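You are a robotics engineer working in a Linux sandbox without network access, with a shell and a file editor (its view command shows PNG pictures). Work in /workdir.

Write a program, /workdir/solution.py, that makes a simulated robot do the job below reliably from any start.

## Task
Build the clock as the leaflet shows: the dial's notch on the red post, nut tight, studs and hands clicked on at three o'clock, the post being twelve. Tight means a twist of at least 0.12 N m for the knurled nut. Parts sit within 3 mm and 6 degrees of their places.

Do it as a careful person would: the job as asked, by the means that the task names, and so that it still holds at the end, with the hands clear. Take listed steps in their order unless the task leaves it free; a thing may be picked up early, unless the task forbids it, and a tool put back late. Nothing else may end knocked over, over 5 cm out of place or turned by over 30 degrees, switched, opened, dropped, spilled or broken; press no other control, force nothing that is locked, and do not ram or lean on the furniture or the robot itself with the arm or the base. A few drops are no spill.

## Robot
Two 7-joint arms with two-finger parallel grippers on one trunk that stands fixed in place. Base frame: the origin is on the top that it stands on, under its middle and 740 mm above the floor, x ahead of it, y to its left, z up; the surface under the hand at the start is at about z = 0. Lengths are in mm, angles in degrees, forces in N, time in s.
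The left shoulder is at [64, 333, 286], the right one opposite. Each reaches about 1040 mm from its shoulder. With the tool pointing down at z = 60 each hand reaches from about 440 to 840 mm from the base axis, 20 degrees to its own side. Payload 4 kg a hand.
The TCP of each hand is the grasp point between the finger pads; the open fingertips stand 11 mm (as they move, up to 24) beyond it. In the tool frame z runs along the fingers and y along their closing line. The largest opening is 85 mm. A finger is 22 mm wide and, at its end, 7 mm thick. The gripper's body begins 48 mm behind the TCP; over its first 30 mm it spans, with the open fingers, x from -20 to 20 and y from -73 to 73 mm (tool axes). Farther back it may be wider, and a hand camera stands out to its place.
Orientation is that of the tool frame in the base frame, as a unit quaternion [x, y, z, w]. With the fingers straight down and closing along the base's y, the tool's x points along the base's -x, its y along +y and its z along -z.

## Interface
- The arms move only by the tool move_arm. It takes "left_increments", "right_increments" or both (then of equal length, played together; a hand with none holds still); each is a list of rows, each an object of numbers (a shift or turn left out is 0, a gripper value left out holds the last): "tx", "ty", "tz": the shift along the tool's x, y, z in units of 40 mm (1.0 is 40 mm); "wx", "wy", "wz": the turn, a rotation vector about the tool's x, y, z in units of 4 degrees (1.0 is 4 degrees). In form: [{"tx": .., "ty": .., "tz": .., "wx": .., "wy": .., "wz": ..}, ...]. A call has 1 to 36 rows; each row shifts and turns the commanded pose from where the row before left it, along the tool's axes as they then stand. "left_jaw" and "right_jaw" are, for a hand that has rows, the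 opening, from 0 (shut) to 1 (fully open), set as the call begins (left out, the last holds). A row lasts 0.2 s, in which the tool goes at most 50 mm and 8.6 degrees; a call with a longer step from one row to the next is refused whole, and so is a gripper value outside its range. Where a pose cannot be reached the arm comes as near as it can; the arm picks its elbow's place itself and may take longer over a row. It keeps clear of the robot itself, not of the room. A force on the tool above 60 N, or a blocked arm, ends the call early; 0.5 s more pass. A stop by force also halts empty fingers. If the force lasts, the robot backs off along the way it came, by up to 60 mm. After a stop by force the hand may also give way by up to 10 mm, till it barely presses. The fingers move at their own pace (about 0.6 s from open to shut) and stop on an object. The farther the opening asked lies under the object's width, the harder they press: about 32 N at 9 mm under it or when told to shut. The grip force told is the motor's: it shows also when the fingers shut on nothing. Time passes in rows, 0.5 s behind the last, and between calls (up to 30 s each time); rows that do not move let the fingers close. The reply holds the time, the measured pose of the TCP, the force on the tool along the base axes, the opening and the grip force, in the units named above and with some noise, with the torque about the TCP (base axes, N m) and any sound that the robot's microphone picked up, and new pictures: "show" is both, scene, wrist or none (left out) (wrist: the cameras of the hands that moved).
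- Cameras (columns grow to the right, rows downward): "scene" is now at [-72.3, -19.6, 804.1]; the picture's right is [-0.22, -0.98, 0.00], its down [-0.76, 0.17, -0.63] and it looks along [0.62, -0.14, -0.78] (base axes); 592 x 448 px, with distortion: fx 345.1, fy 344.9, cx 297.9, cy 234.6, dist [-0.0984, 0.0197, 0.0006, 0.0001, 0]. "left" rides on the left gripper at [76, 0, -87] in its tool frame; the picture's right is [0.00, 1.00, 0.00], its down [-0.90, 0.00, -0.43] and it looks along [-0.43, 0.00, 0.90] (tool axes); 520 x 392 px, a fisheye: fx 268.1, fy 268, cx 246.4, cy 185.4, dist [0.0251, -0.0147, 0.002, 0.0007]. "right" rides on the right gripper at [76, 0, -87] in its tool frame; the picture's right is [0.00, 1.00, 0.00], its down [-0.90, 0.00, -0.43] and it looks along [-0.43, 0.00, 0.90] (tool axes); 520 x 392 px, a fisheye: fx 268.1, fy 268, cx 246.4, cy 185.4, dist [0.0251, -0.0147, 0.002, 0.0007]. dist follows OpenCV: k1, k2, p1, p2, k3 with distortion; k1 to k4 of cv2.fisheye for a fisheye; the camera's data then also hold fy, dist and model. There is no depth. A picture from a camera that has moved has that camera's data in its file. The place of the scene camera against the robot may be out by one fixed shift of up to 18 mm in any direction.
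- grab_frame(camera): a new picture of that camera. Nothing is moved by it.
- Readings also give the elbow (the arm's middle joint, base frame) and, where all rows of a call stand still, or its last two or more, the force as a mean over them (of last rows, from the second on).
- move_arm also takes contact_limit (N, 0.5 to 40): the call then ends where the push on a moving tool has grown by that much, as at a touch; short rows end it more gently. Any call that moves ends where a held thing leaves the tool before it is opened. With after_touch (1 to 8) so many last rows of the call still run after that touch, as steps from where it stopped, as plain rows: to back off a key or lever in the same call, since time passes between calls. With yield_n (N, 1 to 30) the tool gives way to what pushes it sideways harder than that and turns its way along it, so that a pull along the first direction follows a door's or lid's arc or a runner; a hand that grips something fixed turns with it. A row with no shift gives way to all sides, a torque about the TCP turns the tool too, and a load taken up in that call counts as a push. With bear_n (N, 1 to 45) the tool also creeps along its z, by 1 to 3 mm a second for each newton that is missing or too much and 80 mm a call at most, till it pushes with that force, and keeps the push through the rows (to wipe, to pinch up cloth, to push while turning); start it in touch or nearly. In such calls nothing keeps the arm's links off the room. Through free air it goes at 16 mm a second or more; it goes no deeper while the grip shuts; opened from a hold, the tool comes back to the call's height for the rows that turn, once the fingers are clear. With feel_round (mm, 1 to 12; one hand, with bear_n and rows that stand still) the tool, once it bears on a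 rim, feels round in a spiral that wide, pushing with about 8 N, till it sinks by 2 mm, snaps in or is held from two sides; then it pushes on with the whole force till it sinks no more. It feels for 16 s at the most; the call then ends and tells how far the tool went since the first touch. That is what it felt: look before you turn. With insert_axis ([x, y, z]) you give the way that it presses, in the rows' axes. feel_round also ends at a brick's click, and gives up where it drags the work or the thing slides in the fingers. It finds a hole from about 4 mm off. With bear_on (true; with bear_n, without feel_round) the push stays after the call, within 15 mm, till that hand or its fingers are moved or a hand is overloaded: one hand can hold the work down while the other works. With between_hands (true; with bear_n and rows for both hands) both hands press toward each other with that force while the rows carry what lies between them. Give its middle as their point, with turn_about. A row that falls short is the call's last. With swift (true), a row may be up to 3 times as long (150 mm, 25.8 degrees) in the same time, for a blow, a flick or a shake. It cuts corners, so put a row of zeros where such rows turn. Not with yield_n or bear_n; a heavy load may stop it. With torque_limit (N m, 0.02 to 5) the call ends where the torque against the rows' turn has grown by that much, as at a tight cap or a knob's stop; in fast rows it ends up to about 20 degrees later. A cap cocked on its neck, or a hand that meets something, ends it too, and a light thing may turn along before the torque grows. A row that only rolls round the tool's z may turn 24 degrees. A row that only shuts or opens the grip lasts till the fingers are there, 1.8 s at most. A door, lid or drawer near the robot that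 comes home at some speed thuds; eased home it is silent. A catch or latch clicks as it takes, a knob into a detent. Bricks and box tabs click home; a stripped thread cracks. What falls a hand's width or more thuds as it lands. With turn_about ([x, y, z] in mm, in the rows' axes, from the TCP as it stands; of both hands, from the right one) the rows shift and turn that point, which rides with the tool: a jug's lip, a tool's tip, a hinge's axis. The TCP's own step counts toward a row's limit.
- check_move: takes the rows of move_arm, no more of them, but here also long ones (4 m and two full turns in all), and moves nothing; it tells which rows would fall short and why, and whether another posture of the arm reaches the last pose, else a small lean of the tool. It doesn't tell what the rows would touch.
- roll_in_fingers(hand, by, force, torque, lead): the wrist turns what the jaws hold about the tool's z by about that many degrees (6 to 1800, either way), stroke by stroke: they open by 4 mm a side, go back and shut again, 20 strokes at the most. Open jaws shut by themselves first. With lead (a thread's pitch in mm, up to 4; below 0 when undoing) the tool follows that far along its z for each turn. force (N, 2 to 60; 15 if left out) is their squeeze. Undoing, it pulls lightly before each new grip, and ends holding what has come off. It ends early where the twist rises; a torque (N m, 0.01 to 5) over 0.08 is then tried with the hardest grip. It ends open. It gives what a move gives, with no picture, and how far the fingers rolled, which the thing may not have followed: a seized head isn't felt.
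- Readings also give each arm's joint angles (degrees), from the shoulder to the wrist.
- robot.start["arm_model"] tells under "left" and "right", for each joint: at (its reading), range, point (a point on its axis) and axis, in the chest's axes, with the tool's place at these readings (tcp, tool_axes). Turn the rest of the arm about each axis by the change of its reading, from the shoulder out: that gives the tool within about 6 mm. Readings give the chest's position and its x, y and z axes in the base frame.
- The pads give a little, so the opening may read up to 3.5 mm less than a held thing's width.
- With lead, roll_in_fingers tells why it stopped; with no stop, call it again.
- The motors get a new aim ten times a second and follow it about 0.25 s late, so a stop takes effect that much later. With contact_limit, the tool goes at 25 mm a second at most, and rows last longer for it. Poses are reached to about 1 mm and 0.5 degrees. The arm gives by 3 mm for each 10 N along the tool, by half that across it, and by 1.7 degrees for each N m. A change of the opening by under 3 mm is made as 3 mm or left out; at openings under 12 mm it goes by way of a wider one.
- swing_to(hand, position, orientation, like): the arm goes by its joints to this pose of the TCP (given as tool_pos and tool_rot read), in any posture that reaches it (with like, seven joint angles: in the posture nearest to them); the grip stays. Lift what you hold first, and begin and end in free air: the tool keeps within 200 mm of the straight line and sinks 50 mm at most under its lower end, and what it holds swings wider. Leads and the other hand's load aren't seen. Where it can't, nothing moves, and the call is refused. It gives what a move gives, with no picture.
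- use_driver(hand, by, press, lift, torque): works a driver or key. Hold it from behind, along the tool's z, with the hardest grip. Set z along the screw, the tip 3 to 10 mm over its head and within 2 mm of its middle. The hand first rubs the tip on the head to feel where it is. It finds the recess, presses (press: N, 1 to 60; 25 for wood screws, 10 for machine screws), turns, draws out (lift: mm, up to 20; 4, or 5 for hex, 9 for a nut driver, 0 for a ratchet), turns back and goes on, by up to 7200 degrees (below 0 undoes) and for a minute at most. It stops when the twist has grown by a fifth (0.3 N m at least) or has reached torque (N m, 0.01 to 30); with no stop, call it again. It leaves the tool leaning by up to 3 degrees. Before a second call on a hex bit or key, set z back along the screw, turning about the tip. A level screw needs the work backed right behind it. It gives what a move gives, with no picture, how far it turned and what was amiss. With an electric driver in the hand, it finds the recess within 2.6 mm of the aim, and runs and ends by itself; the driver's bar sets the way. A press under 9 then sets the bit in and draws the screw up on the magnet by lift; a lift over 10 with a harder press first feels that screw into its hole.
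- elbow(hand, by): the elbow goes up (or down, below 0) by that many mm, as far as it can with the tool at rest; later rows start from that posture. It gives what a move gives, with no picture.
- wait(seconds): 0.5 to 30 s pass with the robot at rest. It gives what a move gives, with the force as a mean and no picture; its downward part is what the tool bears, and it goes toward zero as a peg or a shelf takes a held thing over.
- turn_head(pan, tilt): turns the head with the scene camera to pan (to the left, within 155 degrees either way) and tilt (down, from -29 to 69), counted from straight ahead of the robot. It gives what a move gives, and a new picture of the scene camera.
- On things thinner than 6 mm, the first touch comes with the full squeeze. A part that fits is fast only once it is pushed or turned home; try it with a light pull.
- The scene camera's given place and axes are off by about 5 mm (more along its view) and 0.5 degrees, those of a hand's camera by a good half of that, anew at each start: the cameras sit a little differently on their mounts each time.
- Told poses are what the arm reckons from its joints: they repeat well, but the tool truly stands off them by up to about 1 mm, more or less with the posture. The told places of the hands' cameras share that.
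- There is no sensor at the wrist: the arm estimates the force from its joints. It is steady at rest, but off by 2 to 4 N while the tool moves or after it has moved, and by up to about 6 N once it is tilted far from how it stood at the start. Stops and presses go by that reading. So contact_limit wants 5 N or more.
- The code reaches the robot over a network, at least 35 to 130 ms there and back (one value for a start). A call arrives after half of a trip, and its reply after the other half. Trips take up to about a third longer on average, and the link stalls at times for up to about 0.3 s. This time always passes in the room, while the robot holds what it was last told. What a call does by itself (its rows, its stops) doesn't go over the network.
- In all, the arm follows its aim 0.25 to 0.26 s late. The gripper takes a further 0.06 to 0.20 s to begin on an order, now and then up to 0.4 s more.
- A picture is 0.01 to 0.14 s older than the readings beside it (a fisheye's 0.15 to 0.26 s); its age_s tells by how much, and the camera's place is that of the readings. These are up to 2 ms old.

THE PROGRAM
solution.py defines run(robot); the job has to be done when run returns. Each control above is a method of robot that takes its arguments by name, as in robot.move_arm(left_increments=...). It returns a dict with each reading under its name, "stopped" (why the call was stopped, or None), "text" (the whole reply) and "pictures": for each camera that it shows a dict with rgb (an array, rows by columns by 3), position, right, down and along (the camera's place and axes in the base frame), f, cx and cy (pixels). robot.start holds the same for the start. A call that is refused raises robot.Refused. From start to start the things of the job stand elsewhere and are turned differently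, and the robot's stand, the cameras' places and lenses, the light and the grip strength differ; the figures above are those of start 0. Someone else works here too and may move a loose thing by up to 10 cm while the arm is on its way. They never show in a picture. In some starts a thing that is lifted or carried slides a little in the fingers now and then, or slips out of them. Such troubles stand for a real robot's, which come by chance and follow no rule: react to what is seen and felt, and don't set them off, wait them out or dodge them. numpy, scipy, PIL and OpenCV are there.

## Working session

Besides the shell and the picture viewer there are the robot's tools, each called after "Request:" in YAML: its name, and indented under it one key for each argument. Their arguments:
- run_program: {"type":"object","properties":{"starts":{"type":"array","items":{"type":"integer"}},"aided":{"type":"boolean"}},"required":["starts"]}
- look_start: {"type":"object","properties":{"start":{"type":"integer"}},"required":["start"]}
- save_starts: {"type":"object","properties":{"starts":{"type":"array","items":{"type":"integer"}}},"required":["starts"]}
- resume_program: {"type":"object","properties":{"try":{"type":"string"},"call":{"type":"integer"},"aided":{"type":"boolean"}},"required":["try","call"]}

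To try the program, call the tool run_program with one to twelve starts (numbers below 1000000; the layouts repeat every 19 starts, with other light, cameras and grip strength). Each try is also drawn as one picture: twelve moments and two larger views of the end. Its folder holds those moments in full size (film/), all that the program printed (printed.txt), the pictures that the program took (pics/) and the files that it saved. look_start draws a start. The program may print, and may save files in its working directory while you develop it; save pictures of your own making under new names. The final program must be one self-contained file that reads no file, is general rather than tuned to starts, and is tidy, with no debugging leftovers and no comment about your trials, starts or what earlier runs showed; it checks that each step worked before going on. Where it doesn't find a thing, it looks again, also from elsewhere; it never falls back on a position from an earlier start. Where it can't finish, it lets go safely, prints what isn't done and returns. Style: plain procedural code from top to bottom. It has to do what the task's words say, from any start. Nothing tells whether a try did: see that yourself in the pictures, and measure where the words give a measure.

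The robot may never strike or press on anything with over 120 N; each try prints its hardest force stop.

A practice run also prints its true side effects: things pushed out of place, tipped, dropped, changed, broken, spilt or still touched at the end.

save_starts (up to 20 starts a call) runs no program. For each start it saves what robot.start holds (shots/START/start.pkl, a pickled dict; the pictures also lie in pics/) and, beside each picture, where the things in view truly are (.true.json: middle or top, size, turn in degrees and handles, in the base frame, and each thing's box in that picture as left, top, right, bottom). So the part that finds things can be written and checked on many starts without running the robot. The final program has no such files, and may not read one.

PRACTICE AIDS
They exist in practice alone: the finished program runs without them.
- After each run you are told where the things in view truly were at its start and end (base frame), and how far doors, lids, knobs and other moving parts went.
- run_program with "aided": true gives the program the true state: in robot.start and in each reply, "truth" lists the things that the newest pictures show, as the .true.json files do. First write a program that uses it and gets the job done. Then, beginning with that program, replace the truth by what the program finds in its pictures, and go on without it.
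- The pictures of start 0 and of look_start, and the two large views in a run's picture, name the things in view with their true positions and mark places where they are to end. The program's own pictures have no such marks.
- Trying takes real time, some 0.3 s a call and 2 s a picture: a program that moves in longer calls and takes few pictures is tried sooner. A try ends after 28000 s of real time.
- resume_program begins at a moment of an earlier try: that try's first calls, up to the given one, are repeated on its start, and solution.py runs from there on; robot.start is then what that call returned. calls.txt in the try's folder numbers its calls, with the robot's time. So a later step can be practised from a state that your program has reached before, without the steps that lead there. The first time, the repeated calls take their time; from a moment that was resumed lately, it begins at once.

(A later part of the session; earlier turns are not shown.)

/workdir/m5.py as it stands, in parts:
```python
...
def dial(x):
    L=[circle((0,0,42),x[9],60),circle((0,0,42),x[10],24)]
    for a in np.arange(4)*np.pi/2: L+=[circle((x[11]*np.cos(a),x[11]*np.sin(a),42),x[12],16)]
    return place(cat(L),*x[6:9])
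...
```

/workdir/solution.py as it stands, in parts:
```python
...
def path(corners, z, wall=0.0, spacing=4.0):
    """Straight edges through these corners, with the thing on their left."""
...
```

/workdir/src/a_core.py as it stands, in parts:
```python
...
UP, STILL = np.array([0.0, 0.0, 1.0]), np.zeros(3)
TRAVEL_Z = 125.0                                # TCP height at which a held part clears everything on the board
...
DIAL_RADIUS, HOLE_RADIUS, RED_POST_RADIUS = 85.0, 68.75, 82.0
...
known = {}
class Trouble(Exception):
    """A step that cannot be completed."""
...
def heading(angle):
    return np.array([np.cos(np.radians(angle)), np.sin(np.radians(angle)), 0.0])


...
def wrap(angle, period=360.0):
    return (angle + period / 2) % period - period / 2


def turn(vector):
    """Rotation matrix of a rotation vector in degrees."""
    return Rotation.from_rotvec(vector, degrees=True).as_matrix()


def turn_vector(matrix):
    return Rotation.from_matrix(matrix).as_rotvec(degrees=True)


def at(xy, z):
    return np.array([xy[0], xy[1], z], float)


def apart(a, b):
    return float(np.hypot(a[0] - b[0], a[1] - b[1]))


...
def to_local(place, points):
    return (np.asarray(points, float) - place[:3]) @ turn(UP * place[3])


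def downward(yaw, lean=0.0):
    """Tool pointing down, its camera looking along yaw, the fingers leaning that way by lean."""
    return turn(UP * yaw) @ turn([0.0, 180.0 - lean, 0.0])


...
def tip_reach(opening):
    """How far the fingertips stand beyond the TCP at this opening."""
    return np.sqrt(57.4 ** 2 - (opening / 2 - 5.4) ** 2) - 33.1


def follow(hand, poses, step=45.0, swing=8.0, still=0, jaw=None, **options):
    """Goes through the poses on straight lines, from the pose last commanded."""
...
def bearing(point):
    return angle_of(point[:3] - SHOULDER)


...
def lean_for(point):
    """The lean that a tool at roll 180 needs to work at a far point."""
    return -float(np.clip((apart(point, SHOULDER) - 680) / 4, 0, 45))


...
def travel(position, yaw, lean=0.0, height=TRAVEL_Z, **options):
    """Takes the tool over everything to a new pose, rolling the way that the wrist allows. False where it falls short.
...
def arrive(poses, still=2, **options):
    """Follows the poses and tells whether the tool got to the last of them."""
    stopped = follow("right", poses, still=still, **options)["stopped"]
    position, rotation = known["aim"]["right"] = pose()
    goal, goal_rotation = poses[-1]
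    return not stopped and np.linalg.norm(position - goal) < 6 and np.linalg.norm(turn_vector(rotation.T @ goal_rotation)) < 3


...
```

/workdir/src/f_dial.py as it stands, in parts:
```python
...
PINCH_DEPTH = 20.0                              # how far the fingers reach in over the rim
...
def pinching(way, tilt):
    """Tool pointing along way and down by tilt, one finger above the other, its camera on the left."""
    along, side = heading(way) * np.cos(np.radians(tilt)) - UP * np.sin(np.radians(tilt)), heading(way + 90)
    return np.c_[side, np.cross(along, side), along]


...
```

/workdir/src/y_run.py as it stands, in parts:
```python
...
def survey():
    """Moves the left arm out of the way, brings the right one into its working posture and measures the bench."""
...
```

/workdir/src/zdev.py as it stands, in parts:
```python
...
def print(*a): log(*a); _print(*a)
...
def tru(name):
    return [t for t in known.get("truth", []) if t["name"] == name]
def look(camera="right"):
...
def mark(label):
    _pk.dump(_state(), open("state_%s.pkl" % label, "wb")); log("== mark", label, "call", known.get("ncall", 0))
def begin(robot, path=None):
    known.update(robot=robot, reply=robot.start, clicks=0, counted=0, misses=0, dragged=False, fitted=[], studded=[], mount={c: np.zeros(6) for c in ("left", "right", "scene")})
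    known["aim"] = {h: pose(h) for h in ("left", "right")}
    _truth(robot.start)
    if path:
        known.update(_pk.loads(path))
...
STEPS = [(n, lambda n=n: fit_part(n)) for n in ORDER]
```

Request:
run_program:
  starts: [142]
  aided: true

```text
start 142: the program ran to its end; ended at 212 s after 133 calls; force stops 0; side effects: none; picture: runs/063_start142/film.png
truly, at the start (base frame, mm): clock jig middle [680.0, -437.0, 38.0], turned 135.0 degrees; clock movement middle [705.0, -234.0, 30.0], turned -15.0 degrees; rubber washer middle [592.0, -178.0, 17.0], turned 135.0 degrees; poured dial middle [843.0, -592.0, 39.0], turned 100.0 degrees; brass washer middle [557.0, -143.0, 17.0], turned 135.0 degrees; knurled nut middle [622.0, -337.0, 10.0], turned -9.0 degrees; hour stud middle [557.0, -280.0, 13.0], turned -157.0 degrees; hour stud middle [518.0, -266.0, 13.0], turned -77.0 degrees; hour stud middle [535.0, -186.0, 13.0], turned 73.0 degrees; hour stud middle [467.0, -95.0, 7.0], turned 85.0 degrees; hour hand middle [513.0, -315.0, 21.0], turned 135.0 degrees; minute hand middle [467.0, -347.0, 21.0], turned 45.0 degrees; leaflet middle [496.0, -629.0, 133.0], turned 133.0 degrees; clock work board middle [700.0, -417.0, 18.0], turned 135.0 degrees
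truly, at the end (base frame, mm): clock jig middle [680.0, -437.0, 38.0], turned 135.0 degrees; clock movement middle [685.0, -433.0, 60.0], turned 135.0 degrees; rubber washer middle [685.0, -433.0, 54.0], turned 6.0 degrees; poured dial middle [685.0, -432.0, 58.0], turned 135.0 degrees; brass washer middle [557.0, -143.0, 17.0], turned 135.0 degrees; knurled nut middle [622.0, -337.0, 10.0], turned -9.0 degrees; hour stud middle [557.0, -280.0, 13.0], turned -157.0 degrees; hour stud middle [518.0, -266.0, 13.0], turned -77.0 degrees; hour stud middle [535.0, -186.0, 13.0], turned 73.0 degrees; hour stud middle [467.0, -95.0, 7.0], turned 85.0 degrees; hour hand middle [513.0, -315.0, 21.0], turned 135.0 degrees; minute hand middle [467.0, -347.0, 21.0], turned 45.0 degrees; clock work board middle [700.0, -417.0, 18.0], turned 135.0 degrees; leaflet middle [496.0, -629.0, 133.0], turned 133.0 degrees
157.0 [764.5, -563.2, 169.3] 85.0 [-0.6, 0.4, 3.1]   ([843.0, -592.0, 39.0], 100.0, 0)
159.0 [843.1, -593.9, 82.1] 85.0 [0.5, -0.4, 0.9]   ([843.0, -592.0, 39.0], 100.0, 0)
159.9 [843.7, -594.1, 63.6] 85.0 [1.4, 0.5, 0.8]   ([843.0, -592.0, 39.0], 100.0, 0)
162.0 [844.1, -594.1, 58.5] 85.0 [-0.6, 1.6, 2.6] stopped in row 8 (right hand):  ([844.0, -592.0, 39.0], 100.0, 0)
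163.4 [844.1, -594.1, 58.5] 85.0 [-0.3, 1.6, 5.9]   ([844.0, -592.0, 39.0], 100.0, 0)
166.2 [844.4, -591.7, 56.3] 85.0 [0.2, 1.6, 6.4]   ([844.0, -591.0, 39.0], 136.0, 0)
167.5 [844.0, -591.8, 87.0] 85.0 [-0.7, 0.4, 1.7]   ([844.0, -591.0, 39.0], 136.0, 0)
169.3 [761.3, -565.1, 169.7] 85.0 [0.8, 0.5, 2.0]   ([844.0, -591.0, 39.0], 136.0, 0)
171.5 [683.4, -431.6, 120.8] 25.9 [0.7, 0.4, 1.8]   ([844.0, -591.0, 39.0], 136.0, 0)
173.6 [764.9, -464.5, 141.7] 25.9 [-0.2, 0.3, 1.3]   ([844.0, -591.0, 39.0], 136.0, 0)
176.5 [802.7, -487.8, 73.4] 33.2 [2.3, 0.1, 1.9]   ([844.0, -591.0, 39.0], 136.0, 0)
179.1 [813.7, -517.0, 48.5] 33.2 [1.1, 1.5, 1.7]   ([844.0, -591.0, 39.0], 136.0, 0)
180.7 [816.1, -516.9, 55.6] 19.9 [-0.5, 2.4, 6.9]   ([845.0, -593.0, 42.0], 135.0, 4)
183.7 [813.6, -516.5, 81.7] 5.9 [-0.2, -1.0, 2.5]   ([844.0, -593.0, 52.0], 137.0, 19)
185.6 [813.2, -516.3, 121.8] 5.9 [1.2, -0.6, 1.2]   ([844.0, -592.0, 91.0], 138.0, 20)
189.4 [653.3, -350.3, 139.7] 5.9 [-1.4, 0.5, 0.7]   ([685.0, -430.0, 126.0], 136.0, 8)
190.2 [655.1, -348.9, 114.0] 5.9 [-0.5, 0.4, 3.1]   ([687.0, -428.0, 100.0], 136.0, 8)
191.4 [654.6, -348.7, 106.6] 5.9 [0.6, -0.2, 2.0]   ([686.0, -428.0, 93.0], 136.0, 8)
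192.3 [653.9, -349.4, 102.2] 5.9 [0.9, -0.3, 1.0]   ([685.0, -429.0, 88.0], 136.0, 8)
194.1 [653.9, -349.4, 94.7] 5.9 [0.2, 0.0, 2.5] stopped in row 6 (right hand):  ([686.0, -429.0, 82.0], 136.0, 7)
195.5 [653.9, -349.5, 94.4] 17.8 [-0.2, 0.3, 1.5]   ([686.0, -433.0, 70.0], 135.0, 12)
198.5 [642.0, -315.9, 94.2] 17.8 [0.0, 1.1, 2.3]   ([685.0, -432.0, 58.0], 135.0, 0)
199.9 [641.9, -316.5, 174.7] 17.8 [-2.0, 0.3, 0.3]   ([685.0, -432.0, 58.0], 135.0, 0)
203.1 [664.0, -375.3, 189.6] 84.7 [0.7, -0.4, 1.9]   ([685.0, -432.0, 58.0], 135.0, 0)
204.6 [691.4, -425.4, 149.7] 84.7 [-0.9, 0.9, 0.6]   ([685.0, -432.0, 58.0], 135.0, 0)
208.9 [688.8, -440.2, 149.8] 84.7 [-1.2, -0.3, 1.3]   ([685.0, -432.0, 58.0], 135.0, 0)
The clock is built.
209.9 [688.9, -440.2, 149.9] 84.7 [-1.2, -0.4, 1.4]   ([685.0, -432.0, 58.0], 135.0, 0)
212.4 [557.2, -275.0, 279.1] 84.7 [-0.4, 1.1, -0.2]   ([685.0, -432.0, 58.0], 135.0, 0)
```

```bash
cd /workdir && cp sol_053.py solution.py && python - <<'E'
import glob,re,os
tot=0
for d in sorted(glob.glob('runs/0[3-5]*_start*')):
    f=d+'/log.txt'
    if not os.path.exists(f): continue
    L=open(f).read().split('\n')
    if any('DROP' in l for l in L): continue
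    marks=[l.split()[2] for l in L if l.startswith('== mark')]
    passed_dial='dial' in marks
    tot+=passed_dial
    last='start'
    for i,l in enumerate(L):
        if l.startswith('== mark'): last=l.split()[2]
        if 'left the tool' in l: print(d,'after',last,l[:110])
    n=sum('dial lowered to' in l for l in L)
    if n>1: print(d,'dial lowered',n,'times')
print(tot)
E
```

```text
runs/030_start61 after start    [160] t220 {right: 3, right_jaw: 0.16} p[571.7, -283.1, 31.6] e[ 1.2  0.  14.5] F[-1.5, -1.6, 3.8] g14.0/0.
runs/031_start47 after start    [204] t311 {right: 3, right_jaw: 0.18} p[661.9, -213.0, 26.4] e[ 0.2 -0.5  1. ] F[-1.0, 1.5, 0.4] g15.7/0.0
runs/036_start62 after studs    [409] t736 {right: 5} p[648.0, -431.7, 112.7] e[ -0.9   0.6 -13.7] F[0.2, -1.5, 0.3] g13.6/0.2 stopped in r
runs/036_start63 after studs    [424] t758 {right: 5} p[643.5, -380.7, 113.0] e[ -0.2  -0.4 -13.4] F[-2.0, 0.4, -1.4] g14.3/0.1 stopped in 
runs/036_start64 after studs    [373] t669 {right: 6} p[712.8, -451.1, 114.1] e[  0.1  -0.  -12.3] F[-1.7, 1.0, -1.7] g10.0/0.1 stopped in 
runs/036_start69 after nut    [254] t528 {right: 33} p[609.4, -198.8, 140.9] e[-38.3  -4.   77.7] F[-1.9, -1.3, 0.2] g2.4/0.0 stopped in 
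runs/036_start69 after nut    [274] t558 {right: 6} p[545.9, -204.5, 170.6] e[0.9 0.1 0.6] F[0.9, -1.3, 0.3] g2.4/0.0 stopped in row 6 (r
runs/036_start71 after nut    [258] t514 {right: 12} p[504.6, -230.9, 71.7] e[-82.9  64.3  -0.4] F[0.8, 0.8, 0.6] g3.2/0.1 stopped in row
runs/044_start87 after movement    [55] t86 {right: 3, right_jaw: 0.22} p[580.7, -154.3, 37.4] e[ 0.6 -0.7  0.4] F[0.2, 0.1, -0.3] g19.5/1.5 s
runs/044_start87 after nut    [296] t582 {right: 33} p[670.9, -207.0, 62.5] e[-0.1 -0.5 -1. ] F[1.2, 0.6, -2.2] g2.3/0.0 stopped in row 3
runs/044_start91 after studs    [350] t625 {right: 10} p[452.4, -254.7, 124.5] e[ 0.9  0.1 -0.5] F[-0.8, 1.2, 0.7] g2.8/0.1 stopped in row 
runs/044_start94 dial lowered 2 times
runs/045_start86 after start    [387] t699 {right: 6} p[566.9, -336.1, 124.2] e[-40.   12.9  -0.8] F[1.6, -0.6, 0.7] g2.8/0.2 stopped in ro
runs/047_start100 after nut    [277] t593 {right: 24} p[541.3, -297.2, 70.9] e[-2.6  2.6 -0.4] F[-1.0, 0.0, -0.3] g2.0/0.1 stopped in row 
runs/047_start101 after brass_washer    [219] t306 {right: 10} p[508.7, -343.4, 124.9] e[ 0.2 -0.  -0.1] F[0.7, -1.5, 0.4] g6.7/0.1 stopped in row 
runs/047_start101 after nut    [425] t782 {right: 24} p[466.5, -187.3, 71.0] e[-61.8  67.9  -0. ] F[-1.2, -0.1, 0.3] g1.7/0.1 stopped in r
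runs/047_start104 after nut    [355] t701 {right: 12} p[593.5, -290.1, 65.4] e[ 0.8 -0.6  0.9] F[-3.2, -0.7, -0.2] g3.5/0.0 stopped in row
runs/047_start108 after hour_hand    [442] t781 {right: 16} p[448.9, -305.8, 75.0] e[-1.9  0.8 -0. ] F[0.2, 0.2, -1.5] g2.3/0.0 stopped in row 1
runs/047_start108 dial lowered 2 times
runs/047_start97 after nut    [385] t733 {right: 12} p[492.3, -144.9, 71.7] e[-21.8  41.5   0.8] F[-0.6, 0.8, -2.6] g3.5/0.0 stopped in r
runs/047_start99 after studs    [411] t760 {right: 5} p[648.6, -467.9, 109.8] e[ -0.8   0.1 -16.6] F[-1.8, 1.2, -0.3] g13.9/0.0 stopped in 
runs/048_start110 after survey    [33] t56 {right: 6} p[559.3, -349.0, 125.5] e[ 6.2 32.6  0.5] F[0.3, -1.0, 0.7] g46.7/0.1 stopped in row 4 
runs/052_start130 after nut    [237] t538 {right: 6} p[515.5, -341.6, 71.3] e[-10.2   9.1  -0.3] F[-2.0, 0.2, -0.6] g3.3/0.0 stopped in ro
runs/052_start131 after survey    [30] t52 {right: 24} p[617.9, -206.3, 68.6] e[ 0.7 10.7  0.1] F[1.8, 2.4, -0.3] g47.2/0.2 stopped in row 5 
runs/052_start131 after movement    [70] t108 {right: 3, right_jaw: 0.22} p[534.9, -111.1, 36.8] e[-0.4 -0.2 -0.6] F[-0.4, 0.1, 1.5] g19.1/2.3 
runs/052_start134 after nut    [307] t645 {right: 29} p[611.0, -159.3, 124.9] e[ 0.2  0.5 62.1] F[-3.5, 0.3, 1.0] g2.0/0.1 stopped in row 
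runs/052_start134 dial lowered 2 times
49
```

```bash
cd /workdir && sed -n 420,520p solution.py; grep -n "^def " solution.py | sed -n 40,200p | cut -c1-110
```

```text
    rotation = turn(UP * place[3]) if len(place) == 4 else turn(UP * place[3]) @ turn([*place[4:6], 0])
    angles = np.radians(outline[:, 3])
    out = np.c_[np.cos(angles), np.sin(angles), 0 * angles] @ rotation.T
    points = outline[:, :3] @ rotation.T + place[:3]
    facing = np.sum((camera_pose(view)[0] - points) * out, 1) > 0
    points = points - np.outer(facing * outline[:, 4], rotation[:, 2])
    pixels = project(view, points)
    along = project(view, points + 0.1 * np.cross(rotation[:, 2], out)) - pixels
    return pixels, np.c_[-along[:, 1], along[:, 0]] / np.linalg.norm(along, axis=1, keepdims=True)


def contrast(view, image, outline, place):
    """How much higher the image is just inside an outline than just outside it."""
    pixels, out = draw(view, outline, place)
    seen = sample(view["free"].astype(np.float32), pixels) > 0.5
    fall = sample(image, pixels - 1.5 * out) - sample(image, pixels + 1.5 * out)
    return np.sum(fall[seen]) / max(np.sum(seen), len(seen) / 2)


def find_edges(view, image, pixels, out, width):
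    """Where the image falls most steeply across an outline: the pixels, the fall, and which ones are in sight."""
    steps = np.arange(-width - 1, width + 1.01, 0.25)
    grid = pixels[:, None] + out[:, None] * steps[:, None]
    values = sample(image, grid)
    fall = values[:, :-6] - values[:, 6:]
    rows, best = np.arange(len(pixels)), np.clip(fall.argmax(1), 1, fall.shape[1] - 2)
    a, b, c = fall[rows, best - 1], fall[rows, best], fall[rows, best + 1]
    offset = steps[3 + best] + 0.125 * np.clip((a - c) / np.minimum(a - 2 * b + c, -1e-9), -2, 2)
    seen = sample(view["free"].astype(np.float32), grid[:, ::4]).min(1) > 0.5
    return pixels + out * offset[:, None], np.where((b >= a) & (b >= c), b, 0.0), seen


def fit(views, layer, drawing, start, spread, widths, least=0.02):
    """The values for which drawing(view, values) lies on the edges of the views' layer, and the share that does.

    spread says how far each value may be from its start; widths are the pixels searched in each round."""
    values, spread = np.array(start, float), np.array(spread, float)
    images, free, share = [layer(view) for view in views], np.flatnonzero(spread), 0.0
    for width in widths:
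        drawn = [drawing(view, values) for view in views]
        found = [find_edges(view, image, *lines, width) for view, image, lines in zip(views, images, drawn)]
        pixels, out = (np.concatenate(part) for part in zip(*drawn))
        edges, fall, seen = (np.concatenate(part) for part in zip(*found))
        slopes = []
        for index in free:
            moved = values + 0.01 * (np.arange(len(values)) == index)
            change = np.concatenate([drawing(view, moved)[0] for view in views]) - pixels
            slopes.append(np.clip(np.sum(change * out, 1) / 0.01, -30, 30))
        slopes, miss, good = np.array(slopes).T, np.sum((edges - pixels) * out, 1), seen & (fall > least)
        step = np.zeros(len(free))
        for _ in range(5):
            weight = good / np.hypot(1, (miss - slopes @ step) / (0.3 * width)) / 0.6
            step = np.linalg.lstsq(np.r_[slopes * weight[:, None], np.diag(1 / spread[free])],
                                   np.r_[miss * weight, ((start - values) / np.maximum(spread, 1e-9))[free]], rcond=None)[0]
        values[free] += step
        share = np.sum(good & (np.abs(miss - slopes @ step) < 0.7)) / max(np.sum(seen), 0.25 * len(seen))
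    return values, float(share)


def fit_place(views, layer, outline, place, spread, widths=(4, 3, 2, 1.5), least=0.02):
    return fit(views, layer, lambda view, values: draw(view, outline, values), place, spread, widths, least)


# ---------------------------------------------------------------- the board and the jig

POSTS = [HOLE_RADIUS * heading(way)[:2] for way in (0, 90, 180, 270)]
JIG_RIM = np.vstack([box(36.8, 36.8, 43)] + [ring(7, 55, middle=post, count=16) for post in POSTS])

# Where the hand camera looks for things from: the TCP in the board's axes.
LOOKOUTS = [(250, -25, 190), (250, 120, 190), (30, -25, 190), (30, 110, 190), (420, 20, 190), (-130, -10, 190)]


def find_board():
    """Finds the blue board with the scene camera."""
    def pattern(x, y):
        distance = strip(-BOARD[2], BOARD[2], BOARD[3])(x, y)
        return 2 * (distance < 0) - (distance < 30) - (distance < -40)

    for pan in (None, -25, -50, 0, 25):
        if pan is not None:
            command("turn_head", pan=pan, tilt=50)
        view = look("scene")
        blueness = -np.clip(warmth(view), -0.8, 0.8)
        place, score = match(view, blueness, [650, -300], BOARD[4], 500, 7, pattern, 460, np.arange(46, 226, 2))[0]
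        if score > 0.13:
            known["board"] = np.r_[at(place, 0), place[3]]
            return
    raise Trouble("the work board is not in sight")


def look_out(u, v, z):
    """A view across the board from this point above it."""
    point = to_base(known["board"], [u, v, z])
    lean = lean_for(point + 30 * heading(bearing(point)))
    travel(point, known["board"][3] + (90 if lean == 0 else 50), lean, jaw=85)
    return look()


def measure_board():
    """Corrects the board's place by its stud rack."""
    for lookout in LOOKOUTS[:2] + [(230, -10, 150)]:
344:def rimmed(rim, *shapes):
353:def brightness(view):
357:def darkness(view):
361:def red_light(view):
365:def yellowness(view):
369:def brassiness(view):
374:def gleam(view):
379:def warmth(view):
384:def woodiness(view):
388:def redness(view):
395:def ring(radius, z, wall=0.0, middle=(0.0, 0.0), count=28):
402:def path(corners, z, wall=0.0, spacing=4.0):
411:def box(half_x, half_y, z, wall=0.0, spacing=4.0):
416:def draw(view, outline, place):
431:def contrast(view, image, outline, place):
439:def find_edges(view, image, pixels, out, width):
452:def fit(views, layer, drawing, start, spread, widths, least=0.02):
479:def fit_place(views, layer, outline, place, spread, widths=(4, 3, 2, 1.5), least=0.02):
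492:def find_board():
510:def look_out(u, v, z):
518:def measure_board():
531:def find_jig():
551:def calibrate(views, jig):
566:def twelve_way(views, jig):
574:def dial_outline(z=0.0):
581:def landmark():
586:def track_jig(view):
594:def find_jig_again(lean=0.0):
614:def sight_jig():
626:def hand_outline(tip, widest, half_width):
633:def upturned_movement_outline():
642:def end_face(x, radius, height, offsets):
647:def flanks(radius, height, offsets):
657:def part(outline, layer, shapes, length, width, turns=0, tips=(1.5, 3.5), squeeze=9):
690:def spot(name, view, middle, z, reach, scale, count=1):
700:def measure(name, views, place, play=3.0, shift=3.0):
708:def best_of(results):
713:def clearest(name, view, places):
719:def locate(name, views, guess):
743:def brass_kinds(view, place):
759:def identify(name, views, guess):
774:def levels_under(place):
784:def how_hand_lies(name, place, views):
805:def how_it_lies(kind, place, views):
817:def on_clock(view, place):
824:def built_in(name, place):
834:def candidates(name, view, clock_too=False):
847:def close_views(guess):
857:def next_part():
863:def guesses(name, hints):
875:def find(name, hints=()):
895:def fixed_obstacles(with_hands=True):
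908:def brass_around(views, place, reach):
918:def clearance(points, position, rotation, inner, opening):
928:def choose_grasp(kind, place, loose, yaws=range(0, 360, 10), slides=SLIDES, leans=range(0, -31, -6), usabl
962:def holding(grip):
966:def loose_around(kind, place, views):
974:def pick_up(grip, place):
998:def drag_clear(kind, place, loose):
1021:def take(kind, grip, place, loose):
1035:def check_grip(grip, view):
1062:def seating(grip, seat, ways, margin=0):
1072:def carry_aside(grip, roll):
1086:def bring_over(grip, seat, ways):
1108:def fetch(name, hints, seat, ways):
1129:def let_go(grip, spare, z):
1141:def notch_way(view, dial):
1147:def sight_dial(guess):
1160:def spin_dial(middle, top, angle, yaw, lean):
1177:def pinching(way, tilt):
1183:def wedge_gap(angle):
1188:def rim_pose(dial, way, lifted):
1195:def pinch_way(dial):
1205:def lift_dial(dial, way):
1221:def holding_dial():
1225:def return_dial(dial, way):
1237:def lay_dial(dial, way):
1258:def dial_on_jig():
1273:def fit_dial():
1306:def across(way):
1311:def height_at(name, seat, way=0.0):
1322:def fit_movement():
1346:def thread_on(name, hints):
1370:def washer_seated(name):
1382:def fit_washer(name):
1390:def screw_down():
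1403:def fit_nut():
1416:def snapped():
1421:def feel_in(push):
1427:def push_down(lowest, most):
1437:def lower_in(position, rotation, lifts):
1446:def press_home(point, yaw, lean, opening, top, most=40):
1464:def place_part(name, hints, seat, ways, lifts):
1480:def fit_stud(way):
1502:def press_stud(way):
1509:def fit_studs():
1520:def turn_hand(grip, seat, way, error):
1530:def set_hand(grip, seat, way):
1549:def fit_hand(name):
1567:def spare_hole():
1573:def free_spot(grip, lean, rolls, middle, view):
1592:def lay_down(grip, lean):
1613:def stand_stud(grip):
1630:def turn_over(kind, place, loose):
1661:def fit_part(name):
1677:def survey():
1686:def withdraw():
1701:def run(robot):
```

```bash
cd /workdir && cat build.py full.py final.py ed.py off.py lg3.sh; sed -n 520,625p solution.py; sed -n 890,930p solution.py; sed -n 1416,1464p solution.py
```

```text
"""build.py exp.py [run label|picNo]: solution.py = src + dev hooks + experiment"""
import sys,glob,pickle
s=''.join(open(f).read() for f in sorted(glob.glob('/workdir/src/[a-y]_*.py')))
if len(sys.argv)>1:
    s+='\n'+open('/workdir/src/zdev.py').read()
    st=None
    if len(sys.argv)>2:
        R=glob.glob(f'/workdir/runs/{sys.argv[2]}')[0]
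        d=pickle.load(open(f'{R}/v{int(sys.argv[3]):03d}.pkl','rb'))['known'] if sys.argv[3].isdigit() else pickle.load(open(f'{R}/state_{sys.argv[3]}.pkl','rb'))
        d.pop('aim',None); d.pop('truth',None)
        st=pickle.dumps(d); print('resume at call',d['ncall'])
    s+=f'\nSTATE={st!r}\n'+open(sys.argv[1]).read()
open('/workdir/solution.py','w').write(s.rstrip('\n')+'\n')
compile(s,'solution.py','exec')
def run(robot):
    begin(robot,STATE)
    import traceback
    try:
        if STATE is None: survey(); mark('survey')
        for name, step in STEPS:
            if name in known['fitted']: continue
            step(); known["fitted"].append(name); mark(name.replace(' ','_'))
        print('all done')
    except Trouble as trouble:
        print("Stopped:", trouble, known['fitted'])
    except Exception:
        print(traceback.format_exc()[-900:])
    withdraw()
"""final.py: solution.py = src without the development log lines"""
import glob,re,ast
s=''.join(open(f).read() for f in sorted(glob.glob('/workdir/src/[a-y]_*.py')))
s=''.join(l for l in s.splitlines(True) if not re.match(r'\s*log\(',l))
assert 'log(' not in s.replace('np.log(','') and 'true_offset' not in s and 'truth' not in s
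s=re.sub(r'\n{4,}','\n\n\n',s).rstrip('\n')+'\n'
open('/workdir/solution.py','w').write(s)
tree=ast.parse(s)
# unused locals / unknown names
import builtins
top={n.name for n in tree.body if isinstance(n,(ast.FunctionDef,ast.ClassDef))}
for n in tree.body:
    if isinstance(n,ast.Assign):
        top|={x.id for t in n.targets for x in ast.walk(t) if isinstance(x,ast.Name)}
    if isinstance(n,(ast.Import,ast.ImportFrom)): top|={a.asname or a.name for a in n.names}
loads={x.id for x in ast.walk(tree) if isinstance(x,ast.Name) and isinstance(x.ctx,ast.Load)}
print('unused top:',top-loads-{'run'})
for f in tree.body:
    if isinstance(f,ast.FunctionDef):
        st={x.id for x in ast.walk(f) if isinstance(x,ast.Name) and isinstance(x.ctx,ast.Store)}|{x.arg for x in ast.walk(f) if isinstance(x,ast.arg)}|{x.name for x in ast.walk(f) if isinstance(x,(ast.FunctionDef,ast.ExceptHandler)) and x is not f and x.name}
        ld={x.id for x in ast.walk(f) if isinstance(x,ast.Name) and isinstance(x.ctx,ast.Load)}
        un=st-ld-{'_'}; bad=ld-st-top-set(dir(builtins))
        if un or bad: print(f.name,'unused',un,'unknown',bad)
print(len(s.splitlines()),'lines; longest',max(map(len,s.splitlines())))
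"""ed(file, old, new): exact, unique replacement"""
def ed(f,a,b,n=1):
    f='/workdir/src/'+f; s=open(f).read()
    assert s.count(a)==n,(f,s.count(a),a[:60])
    open(f,'w').write(s.replace(a,b))
def edfun(f,name,new):
    import re
    f='/workdir/src/'+f; s=open(f).read()
    m=re.search(r'^def %s\(.*?(?=^\n\n\S|^\n\n\n|\Z)'%name,s,re.S|re.M); assert m,name
    open(f,'w').write(s[:m.start()]+new.strip('\n')+'\n'+s[m.end():])
def e(a,b,n=1):
    import glob
    fs=[f for f in sorted(glob.glob('/workdir/src/[a-y]_*.py')) if a in open(f).read()]
    if len(fs)!=1 or open(fs[0]).read().count(a)!=n: print('FAILED',len(fs),a[:70]); return
    s=open(fs[0]).read(); open(fs[0],'w').write(s.replace(a,b))
def line(start,new):
    """replace the one line that starts (after indentation) with start; new is indented alike"""
    import glob
    hits=[(f,i) for f in sorted(glob.glob('/workdir/src/[a-y]_*.py')) for i,l in enumerate(open(f).read().split('\n')) if l.lstrip().startswith(start)]
    if len(hits)!=1: print('FAILED',len(hits),start[:70]); return
    f,i=hits[0]; L=open(f).read().split('\n'); ind=L[i][:len(L[i])-len(L[i].lstrip())]
    L[i:i+1]=[ind+x if x else '' for x in new.split('\n')] if new is not None else []
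    open(f,'w').write('\n'.join(L))
"""offline helpers: load the program's source and saved views"""
import pickle,glob,sys,cv2,numpy as np,time
np.set_printoptions(linewidth=200,suppress=True,precision=2)
for _f in sorted(glob.glob('/workdir/src/[a-y]_*.py')): exec(compile(open(_f).read(),_f,'exec'))
from mont import mont
known['mount']={c:np.zeros(6) for c in ('left','right','scene')}
def R(run): return run if '/' in run else glob.glob(f'/workdir/runs/{run}')[0]
def V(run,i,use=False):
    v=pickle.load(open(f'{R(run)}/v{i:03d}.pkl','rb'))
    v["image"]=cv2.GaussianBlur(np.asarray(v["rgb"],np.float32),(0,0),0.6); v["free"]=np.ones(v["image"].shape[:2],np.uint8)
    if use:
        known.update(v['known'])
        if isinstance(known.get('landmark',[0])[0],str): known['landmark']=globals()[known['landmark'][0]],known['landmark'][1]
    if v['camera']!='scene': mask_gripper(v)
    return v
def TR(run):
    T={}
    for t in pickle.load(open(R(run)+'/truth.pkl','rb')).values(): T.setdefault(t['name'],[]).append(t)
    return T
def over(v,pix,sc=4,half=None,mid=None,mask=False):
    pix=np.concatenate(pix) if isinstance(pix,list) else pix
    im=v['rgb'][:,:,::-1].copy()
    if mask: im[v['free']==0]=im[v['free']==0]//2+np.array([40,0,0],np.uint8)
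    mid=(pix.min(0)+pix.max(0))/2 if mid is None else np.array(mid,float)
    half=int((pix.max(0)-pix.min(0)).max()/2+8) if half is None else half
    o=np.round(mid).astype(int)-half
    im=cv2.warpAffine(im,np.array([[sc,0,-o[0]*sc],[0,sc,-o[1]*sc]],float),(int(2*half*sc),int(2*half*sc)),flags=cv2.INTER_CUBIC)
    for u in (pix-o)*sc: cv2.circle(im,(int(round(u[0])),int(round(u[1]))),1,(0,255,0),-1)
    return im
RUNS=['006_start1','006_start12']+['007_start%d'%s for s in (4,7,13,14,15,18)]
def log(*a): pass
known['fitted']=[]
def true_offset(p): return np.zeros(3)
import json
from PIL import Image
def P(run,n,gap=85):
    """a view from a clean run's pics folder"""
    d=json.load(open(f'{R(run)}/pics/{n:03d}_right.json')); d['rgb']=np.array(Image.open(f'{R(run)}/pics/{n:03d}_right.png').convert('RGB'))
    d['position']=np.array(d['position'])
    ax=Rotation.from_matrix(np.array([d['right'],d['down'],d['along']],float).T).as_matrix()
    cam=Rotation.from_matrix(np.array([[0,1,0],[-0.9,0,-0.43],[-0.43,0,0.9]]).T).as_matrix()
    rot=ax@cam.T
    v=dict(d,camera='right',axes=ax,tool=(d['position']-rot@CAMERA,rot),gap=gap)
    v["image"]=cv2.GaussianBlur(np.asarray(v["rgb"],np.float32),(0,0),0.6); v["free"]=np.ones(v["image"].shape[:2],np.uint8); mask_gripper(v)
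    return v
#!/bin/bash
# compact recovery log
./lg.sh "$@" | grep "DROP\|found\|grasp\|drag\|threaded\|Stopped\|mark\|left the\|candidates\|heard" | grep -v snap | sed "s/'offset'.*'tips'/'tips'/; s/'entry'.*'room'/'room'/; s/'//g; s/  */ /g; s/\(\.[0-9][0-9]\)[0-9]*/\1/g" | cut -c1-${W:-150}
    for lookout in LOOKOUTS[:2] + [(230, -10, 150)]:
        view, board = look_out(*lookout), known["board"]
        rack, _ = match(view, woodiness(view), to_base(board, [*RACK[:2], 0]), RACK[4], 70, 2,
                        rimmed(10, strip(-64, 64, 11)), 80, board[3] + np.arange(-8, 9, 2))[0]
        rack, share = fit_place([view], red_light, box(*RACK[2:4], 0), rack, [5, 5, 0, 3], (5, 4, 3, 2, 1.5))
        if share > 0.55:
            known["board"] = np.r_[to_base(rack, [-RACK[0], -RACK[1], -RACK[4]]), rack[3]]
            return
    raise Trouble("the stud rack is not in sight")


def find_jig():
    """Finds the jig from above the board, then measures it and the mount of the hand camera from four sides."""
    yaw = known["board"][3] - 90
    for u in (100, 20, 200):
        travel(to_base(known["board"], [u, 0, 310]), yaw, jaw=85)
        view = look()
        nest = rimmed(19, strip(-35, 35, 35))
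        place, _ = match(view, woodiness(view), known["board"], 43, 330, 3, nest, 78, range(0, 90, 5))[0]
        views = []
        for way, z in ((0, 150), (90, 110), (180, 100), (270, 130)):
            travel(at(place, z) + heading(yaw + way) * (54 - 0.4 * z), yaw + way)
            views.append(dict(look(), index=len(views)))
        jig, mount, share = calibrate(views, np.r_[place[:2], 0, place[3]])
        if share > 0.7:
            known["mount"]["right"] = mount
            known["jig"], known["rim"] = np.r_[jig[:3], twelve_way(views, jig)], JIG_RIM
            return
    raise Trouble("the jig is not in sight")


def calibrate(views, jig):
    """The jig's place and the camera's mount that fit these views; each view may be a little off as well."""
    def drawing(view, values):
        mount = values[4:10] + np.r_[values[10:].reshape(-1, 3)[view["index"]], 0, 0, 0]
        return draw(dict(view, mount=mount), outline, values[:4])

    count, outline = 3 * len(views), box(36.8, 36.8, 43, 23)
    values, _ = fit(views, warmth, drawing, np.r_[jig, np.zeros(6 + count)],
                    [20, 20, 0, 10, 6, 6, 6, 0, 0, 0] + [0] * count, (18, 10, 6), 0.05)
    outline = JIG_RIM
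    values, share = fit(views, red_light, drawing, values,
                        [20, 20, 0, 10, 6, 6, 6, 0.5, 0.5, 0.5] + [0.4] * count, (5, 4, 3, 2, 1.5, 1.5))
    return values[:4], values[4:10], share


def twelve_way(views, jig):
    """The direction from the jig's middle to its red post."""
    ways = jig[3] + np.arange(4) * 90
    points = np.array([at(jig, 62) + RED_POST_RADIUS * heading(way) for way in ways])
    reds = sum(sample(redness(view), project(view, points)) for view in views)
    return wrap(ways[np.argmax(reds)])


def dial_outline(z=0.0):
    """The dial's rim, its holes and the studs that are in them."""
    holes = [ring(-3.75, z + 6, 0, HOLE_RADIUS * heading(way)[:2], 10) for way in (90, 180, 270) if way not in known["studded"]]
    studs = [ring(-5.9, z + 6, -7.6, HOLE_RADIUS * heading(way)[:2], 16) for way in known["studded"]]
    return np.vstack([ring(84.7, z + 6, 6, count=72)[2:-1]] + holes + studs)


def landmark():
    """What the jig is measured by: its dial once that is on, before that its wooden rim and its posts."""
    return (brightness, dial_outline(SEAT["dial"])) if "dial" in known["fitted"] else (red_light, known["rim"])


def track_jig(view):
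    """Measures the jig anew. False where it isn't where it was."""
    jig, share = fit_place([view], *landmark(), known["jig"], [3, 3, 0, 3], (7, 4, 3, 2, 1.5))
    if share > 0.4:
        known["jig"] = jig
    return share > 0.4


def find_jig_again(lean=0.0):
    """Looks for the jig round the place that it was moved from, whatever the hand holds."""
    def posts(x, y):
        return np.min([np.hypot(x - post[0], y - post[1]) for post in POSTS], 0) - 7

    old, with_dial = known["jig"], "dial" in known["fitted"]
    pattern, z = (rimmed(9, disc(DIAL_RADIUS, 70)), 61) if with_dial else (rimmed(6, posts), 55)
    for roll in (180, 110, 250):
        yaw = bearing(old) + roll
        travel(at(old, 260) + 45 * heading(yaw), yaw, lean)
        view = look()
        place, _ = match(view, landmark()[0](view), old, z, 140, 2, pattern, 95, old[3] + np.arange(-45, 45, 3))[0]
        twelve = notch_way(view, at(place, SEAT["dial"])) if with_dial else twelve_way([view], place)
        known["jig"] = np.r_[place[:2], 0, twelve]
        if track_jig(view):
            return
        known["jig"] = old
    raise Trouble("the jig has gone out of sight")


def sight_jig():
    """Goes over the jig and measures it. False where it had been moved."""
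    for attempt in range(3):
        travel(at(known["jig"], 120), bearing(known["jig"]) + 180, height=120, jaw=26)
        if track_jig(look()):
            return attempt == 0
        find_jig_again()
    raise Trouble("the jig doesn't stay in its place")


# ---------------------------------------------------------------- finding the parts


# How far along the fingers' width a small part may be taken from their middle, the best first.
SLIDES = (0, -3, 3, -5, 5, -7, 7, -11, 11, -16, 16, -22, 22)


def fixed_obstacles(with_hands=True):
    """Points along the upper edges of the fixtures, the jig and what is built on it."""
    blocks = [BOARD, RACK, BAR] + [(*rest[:4], 24) for rest in HAND_RESTS if with_hands]
    on_board = [box(half_x, half_y, z, spacing=2) + [x, y, 0, 0, 0] for x, y, half_x, half_y, z in blocks]
    on_jig = [box(86, 86, 14), JIG_RIM, ring(3.5, 69, middle=(RED_POST_RADIUS, 0))]
    if "movement" in known["fitted"]:
        on_jig += [ring(8, 71), ring(2, SHAFT_TOP)]
    if "dial" in known["fitted"]:
        on_jig += [ring(DIAL_RADIUS, 61, count=120)]
        on_jig += [ring(6, 69, middle=HOLE_RADIUS * heading(way)[:2]) for way in known["studded"]]
    return np.vstack([to_base(known["board"], np.vstack(on_board)[:, :3]), to_base(known["jig"], np.vstack(on_jig)[:, :3])])


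def brass_around(views, place, reach):
    """Points on the tops of the brass things round a place: where all views that see a point show brass."""
    brass, sighted = True, False
    for view in views:
        top, seen, points = top_view(view, brassiness(view), place, 15, reach, 1.0)
        brass, sighted = brass & ((top > 0.24) | ~seen), sighted | seen
    solid = cv2.morphologyEx((brass & sighted).astype(np.uint8), cv2.MORPH_OPEN, np.ones((4, 4), np.uint8))
    return points[cv2.dilate(solid, np.ones((3, 3), np.uint8)) > 0] + 4.5 * UP


def clearance(points, position, rotation, inner, opening):
    """The least distance of these points from the gripper, its fingers anywhere between two openings."""
    x, y, z = ((points - position) @ rotation).T
    back, half = tip_reach(inner) - z, opening / 2
    half_x = np.interp(back, [20, 37, 48, 85, 100, 115], [11, 14, 20, 20, 38, 48])
    half_y = np.interp(back, [10, 18, 37, 48, 85, 100, 115], [half + 7.5, half + 14, half + 19, half + 33, 64 + half / 5, 64, 50])
    between = np.minimum(inner / 2 - np.abs(y), 68 - back)
    return float(np.min(np.max([np.abs(x) - half_x, np.abs(y) - half_y, between, -back], 0), initial=50))


def choose_grasp(kind, place, loose, yaws=range(0, 360, 10), slides=SLIDES, leans=range(0, -31, -6), usable=lambda grip: True):
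    """The freest grasp of a part for which usable(grip) holds, as a grip with the tool's pose and the room round it; or None.

def snapped():
    """Whether more parts have clicked on, and not popped off again, than had been counted before."""
    return known["clicks"] > known["counted"]


def feel_in(push):
    """Feels the held part off a rim and into its seat."""
    shift(STILL, still=3, bear_n=push, feel_round=2.5, insert_axis=[float(value) for value in -UP @ pose()[1]])
    known["aim"]["right"] = pose()


def push_down(lowest, most):
    """Pushes down in steps, giving way sideways, until a click, too much force or the tool's lowest height."""
    rest = force()
    for _ in range(16):
        load = force() - rest
        if snapped() or load[2] > most or pose()[0][2] < lowest:
            break
        shift(at(np.clip(0.15 * load, -0.8, 0.8), -2.5), still=1)


def lower_in(position, rotation, lifts):
    """Lowers the held part to just over the pose that seats it. False where it stays on the rim of its seat."""
    known["counted"] = known["clicks"]
    approach(position + 2 * UP, rotation, lifts, limit=5)
    if 3.5 < pose()[0][2] - position[2] < 8:
        feel_in(9)
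    return pose()[0][2] - position[2] <= 3.5


def press_home(point, yaw, lean, opening, top, most=40):
    """Presses on a part with the fingertips, either side of what stands in its middle, until it clicks or resists.

    Gives how far above the part's proper top they got to."""
    rotation, known["counted"] = downward(yaw, lean), known["clicks"]
    position = at(point, top) - tip_reach(opening) * rotation[:, 2]
    start = max(position[2] + 22, 113)
    travel(at(position, start), yaw, lean, height=pose()[0][2], jaw=opening)
    approach(position, rotation, (start - position[2], start - position[2] - 3, 0), limit=6)
    if most < 8 and pose()[0][2] > position[2] + 6:
        feel_in(8)
    push_down(position[2] - 3, most)
    rest = pose()[0][2] - position[2]
    move(at(position, start + 3), step=8)
    set_jaw(26)
    return rest


def place_part(name, hints, seat, ways, lifts):
```

```bash
cd /workdir && cat > dd.py <<'E'
RNG=np.random.RandomState()
def lay_dial(dial, way):
    def carrying(middle, z, way, tilt):
        return at(middle, z) - pinching(way, tilt) @ [0, -3, DIAL_RADIUS - PINCH_DEPTH + tip_reach(6)], pinching(way, tilt)
    jig = known["jig"]
    final = way + wrap(jig[3] - dial[3])
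    f=RNG.uniform(0.15,0.97)
    a=carrying(dial, TRAVEL_Z, way, 20); b=carrying(jig, TRAVEL_Z, final, 8)
    def mix(f): return a[0]+(b[0]-a[0])*f, a[1]@turn(turn_vector(a[1].T@b[1])*f)
    arrive([a, mix(max(f-0.15,0))], step=20, swing=4, still=0)
    follow("right",[mix(f)], step=12, swing=4, still=3, jaw=70)
    arrive([(known["aim"]["right"][0] + 80 * UP-30*heading(way), known["aim"]["right"][1])])
    middle=(jig[:3]+dial[:3])/2
    arrive([(at(middle, 230) - 60 * heading(final), downward(final - 90))], jaw=85)
    travel(at(middle, 280) - 60 * heading(bearing(middle)), bearing(middle) + 180, -15, jaw=85); look()
    T=tru('poured dial')[0]; c=np.array(T['centre'])
    print('DROP f %.2f'%f,'board',np.round(to_local(known['board'],c)),'from shaft',round(apart(c,jig)),'from ped',round(apart(c,dial)),'tilt',T['tilt'])
    for side in (-1,1):
        travel(at(c, 220) - 85 * heading(bearing(c))+side*60*heading(bearing(c)+90), bearing(c) + 180, min(lean_for(c), -20), jaw=85); look()
    mark('dropped')
    raise Trouble('dropped')
def run(robot):
    begin(robot,STATE)
    RNG.seed(int(abs(robot.start['right_tool_pos'][0]*10)))
    import traceback
    try:
        if STATE is None: survey(); mark('survey')
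        for name, step in STEPS[:3]:
            if name in known['fitted']: continue
            step(); known["fitted"].append(name); mark(name.replace(' ','_'))
    except Trouble as trouble:
        pass
    except Exception:
        print(traceback.format_exc()[-900:])
E
python build.py dd.py
```

```text
(no output)
```

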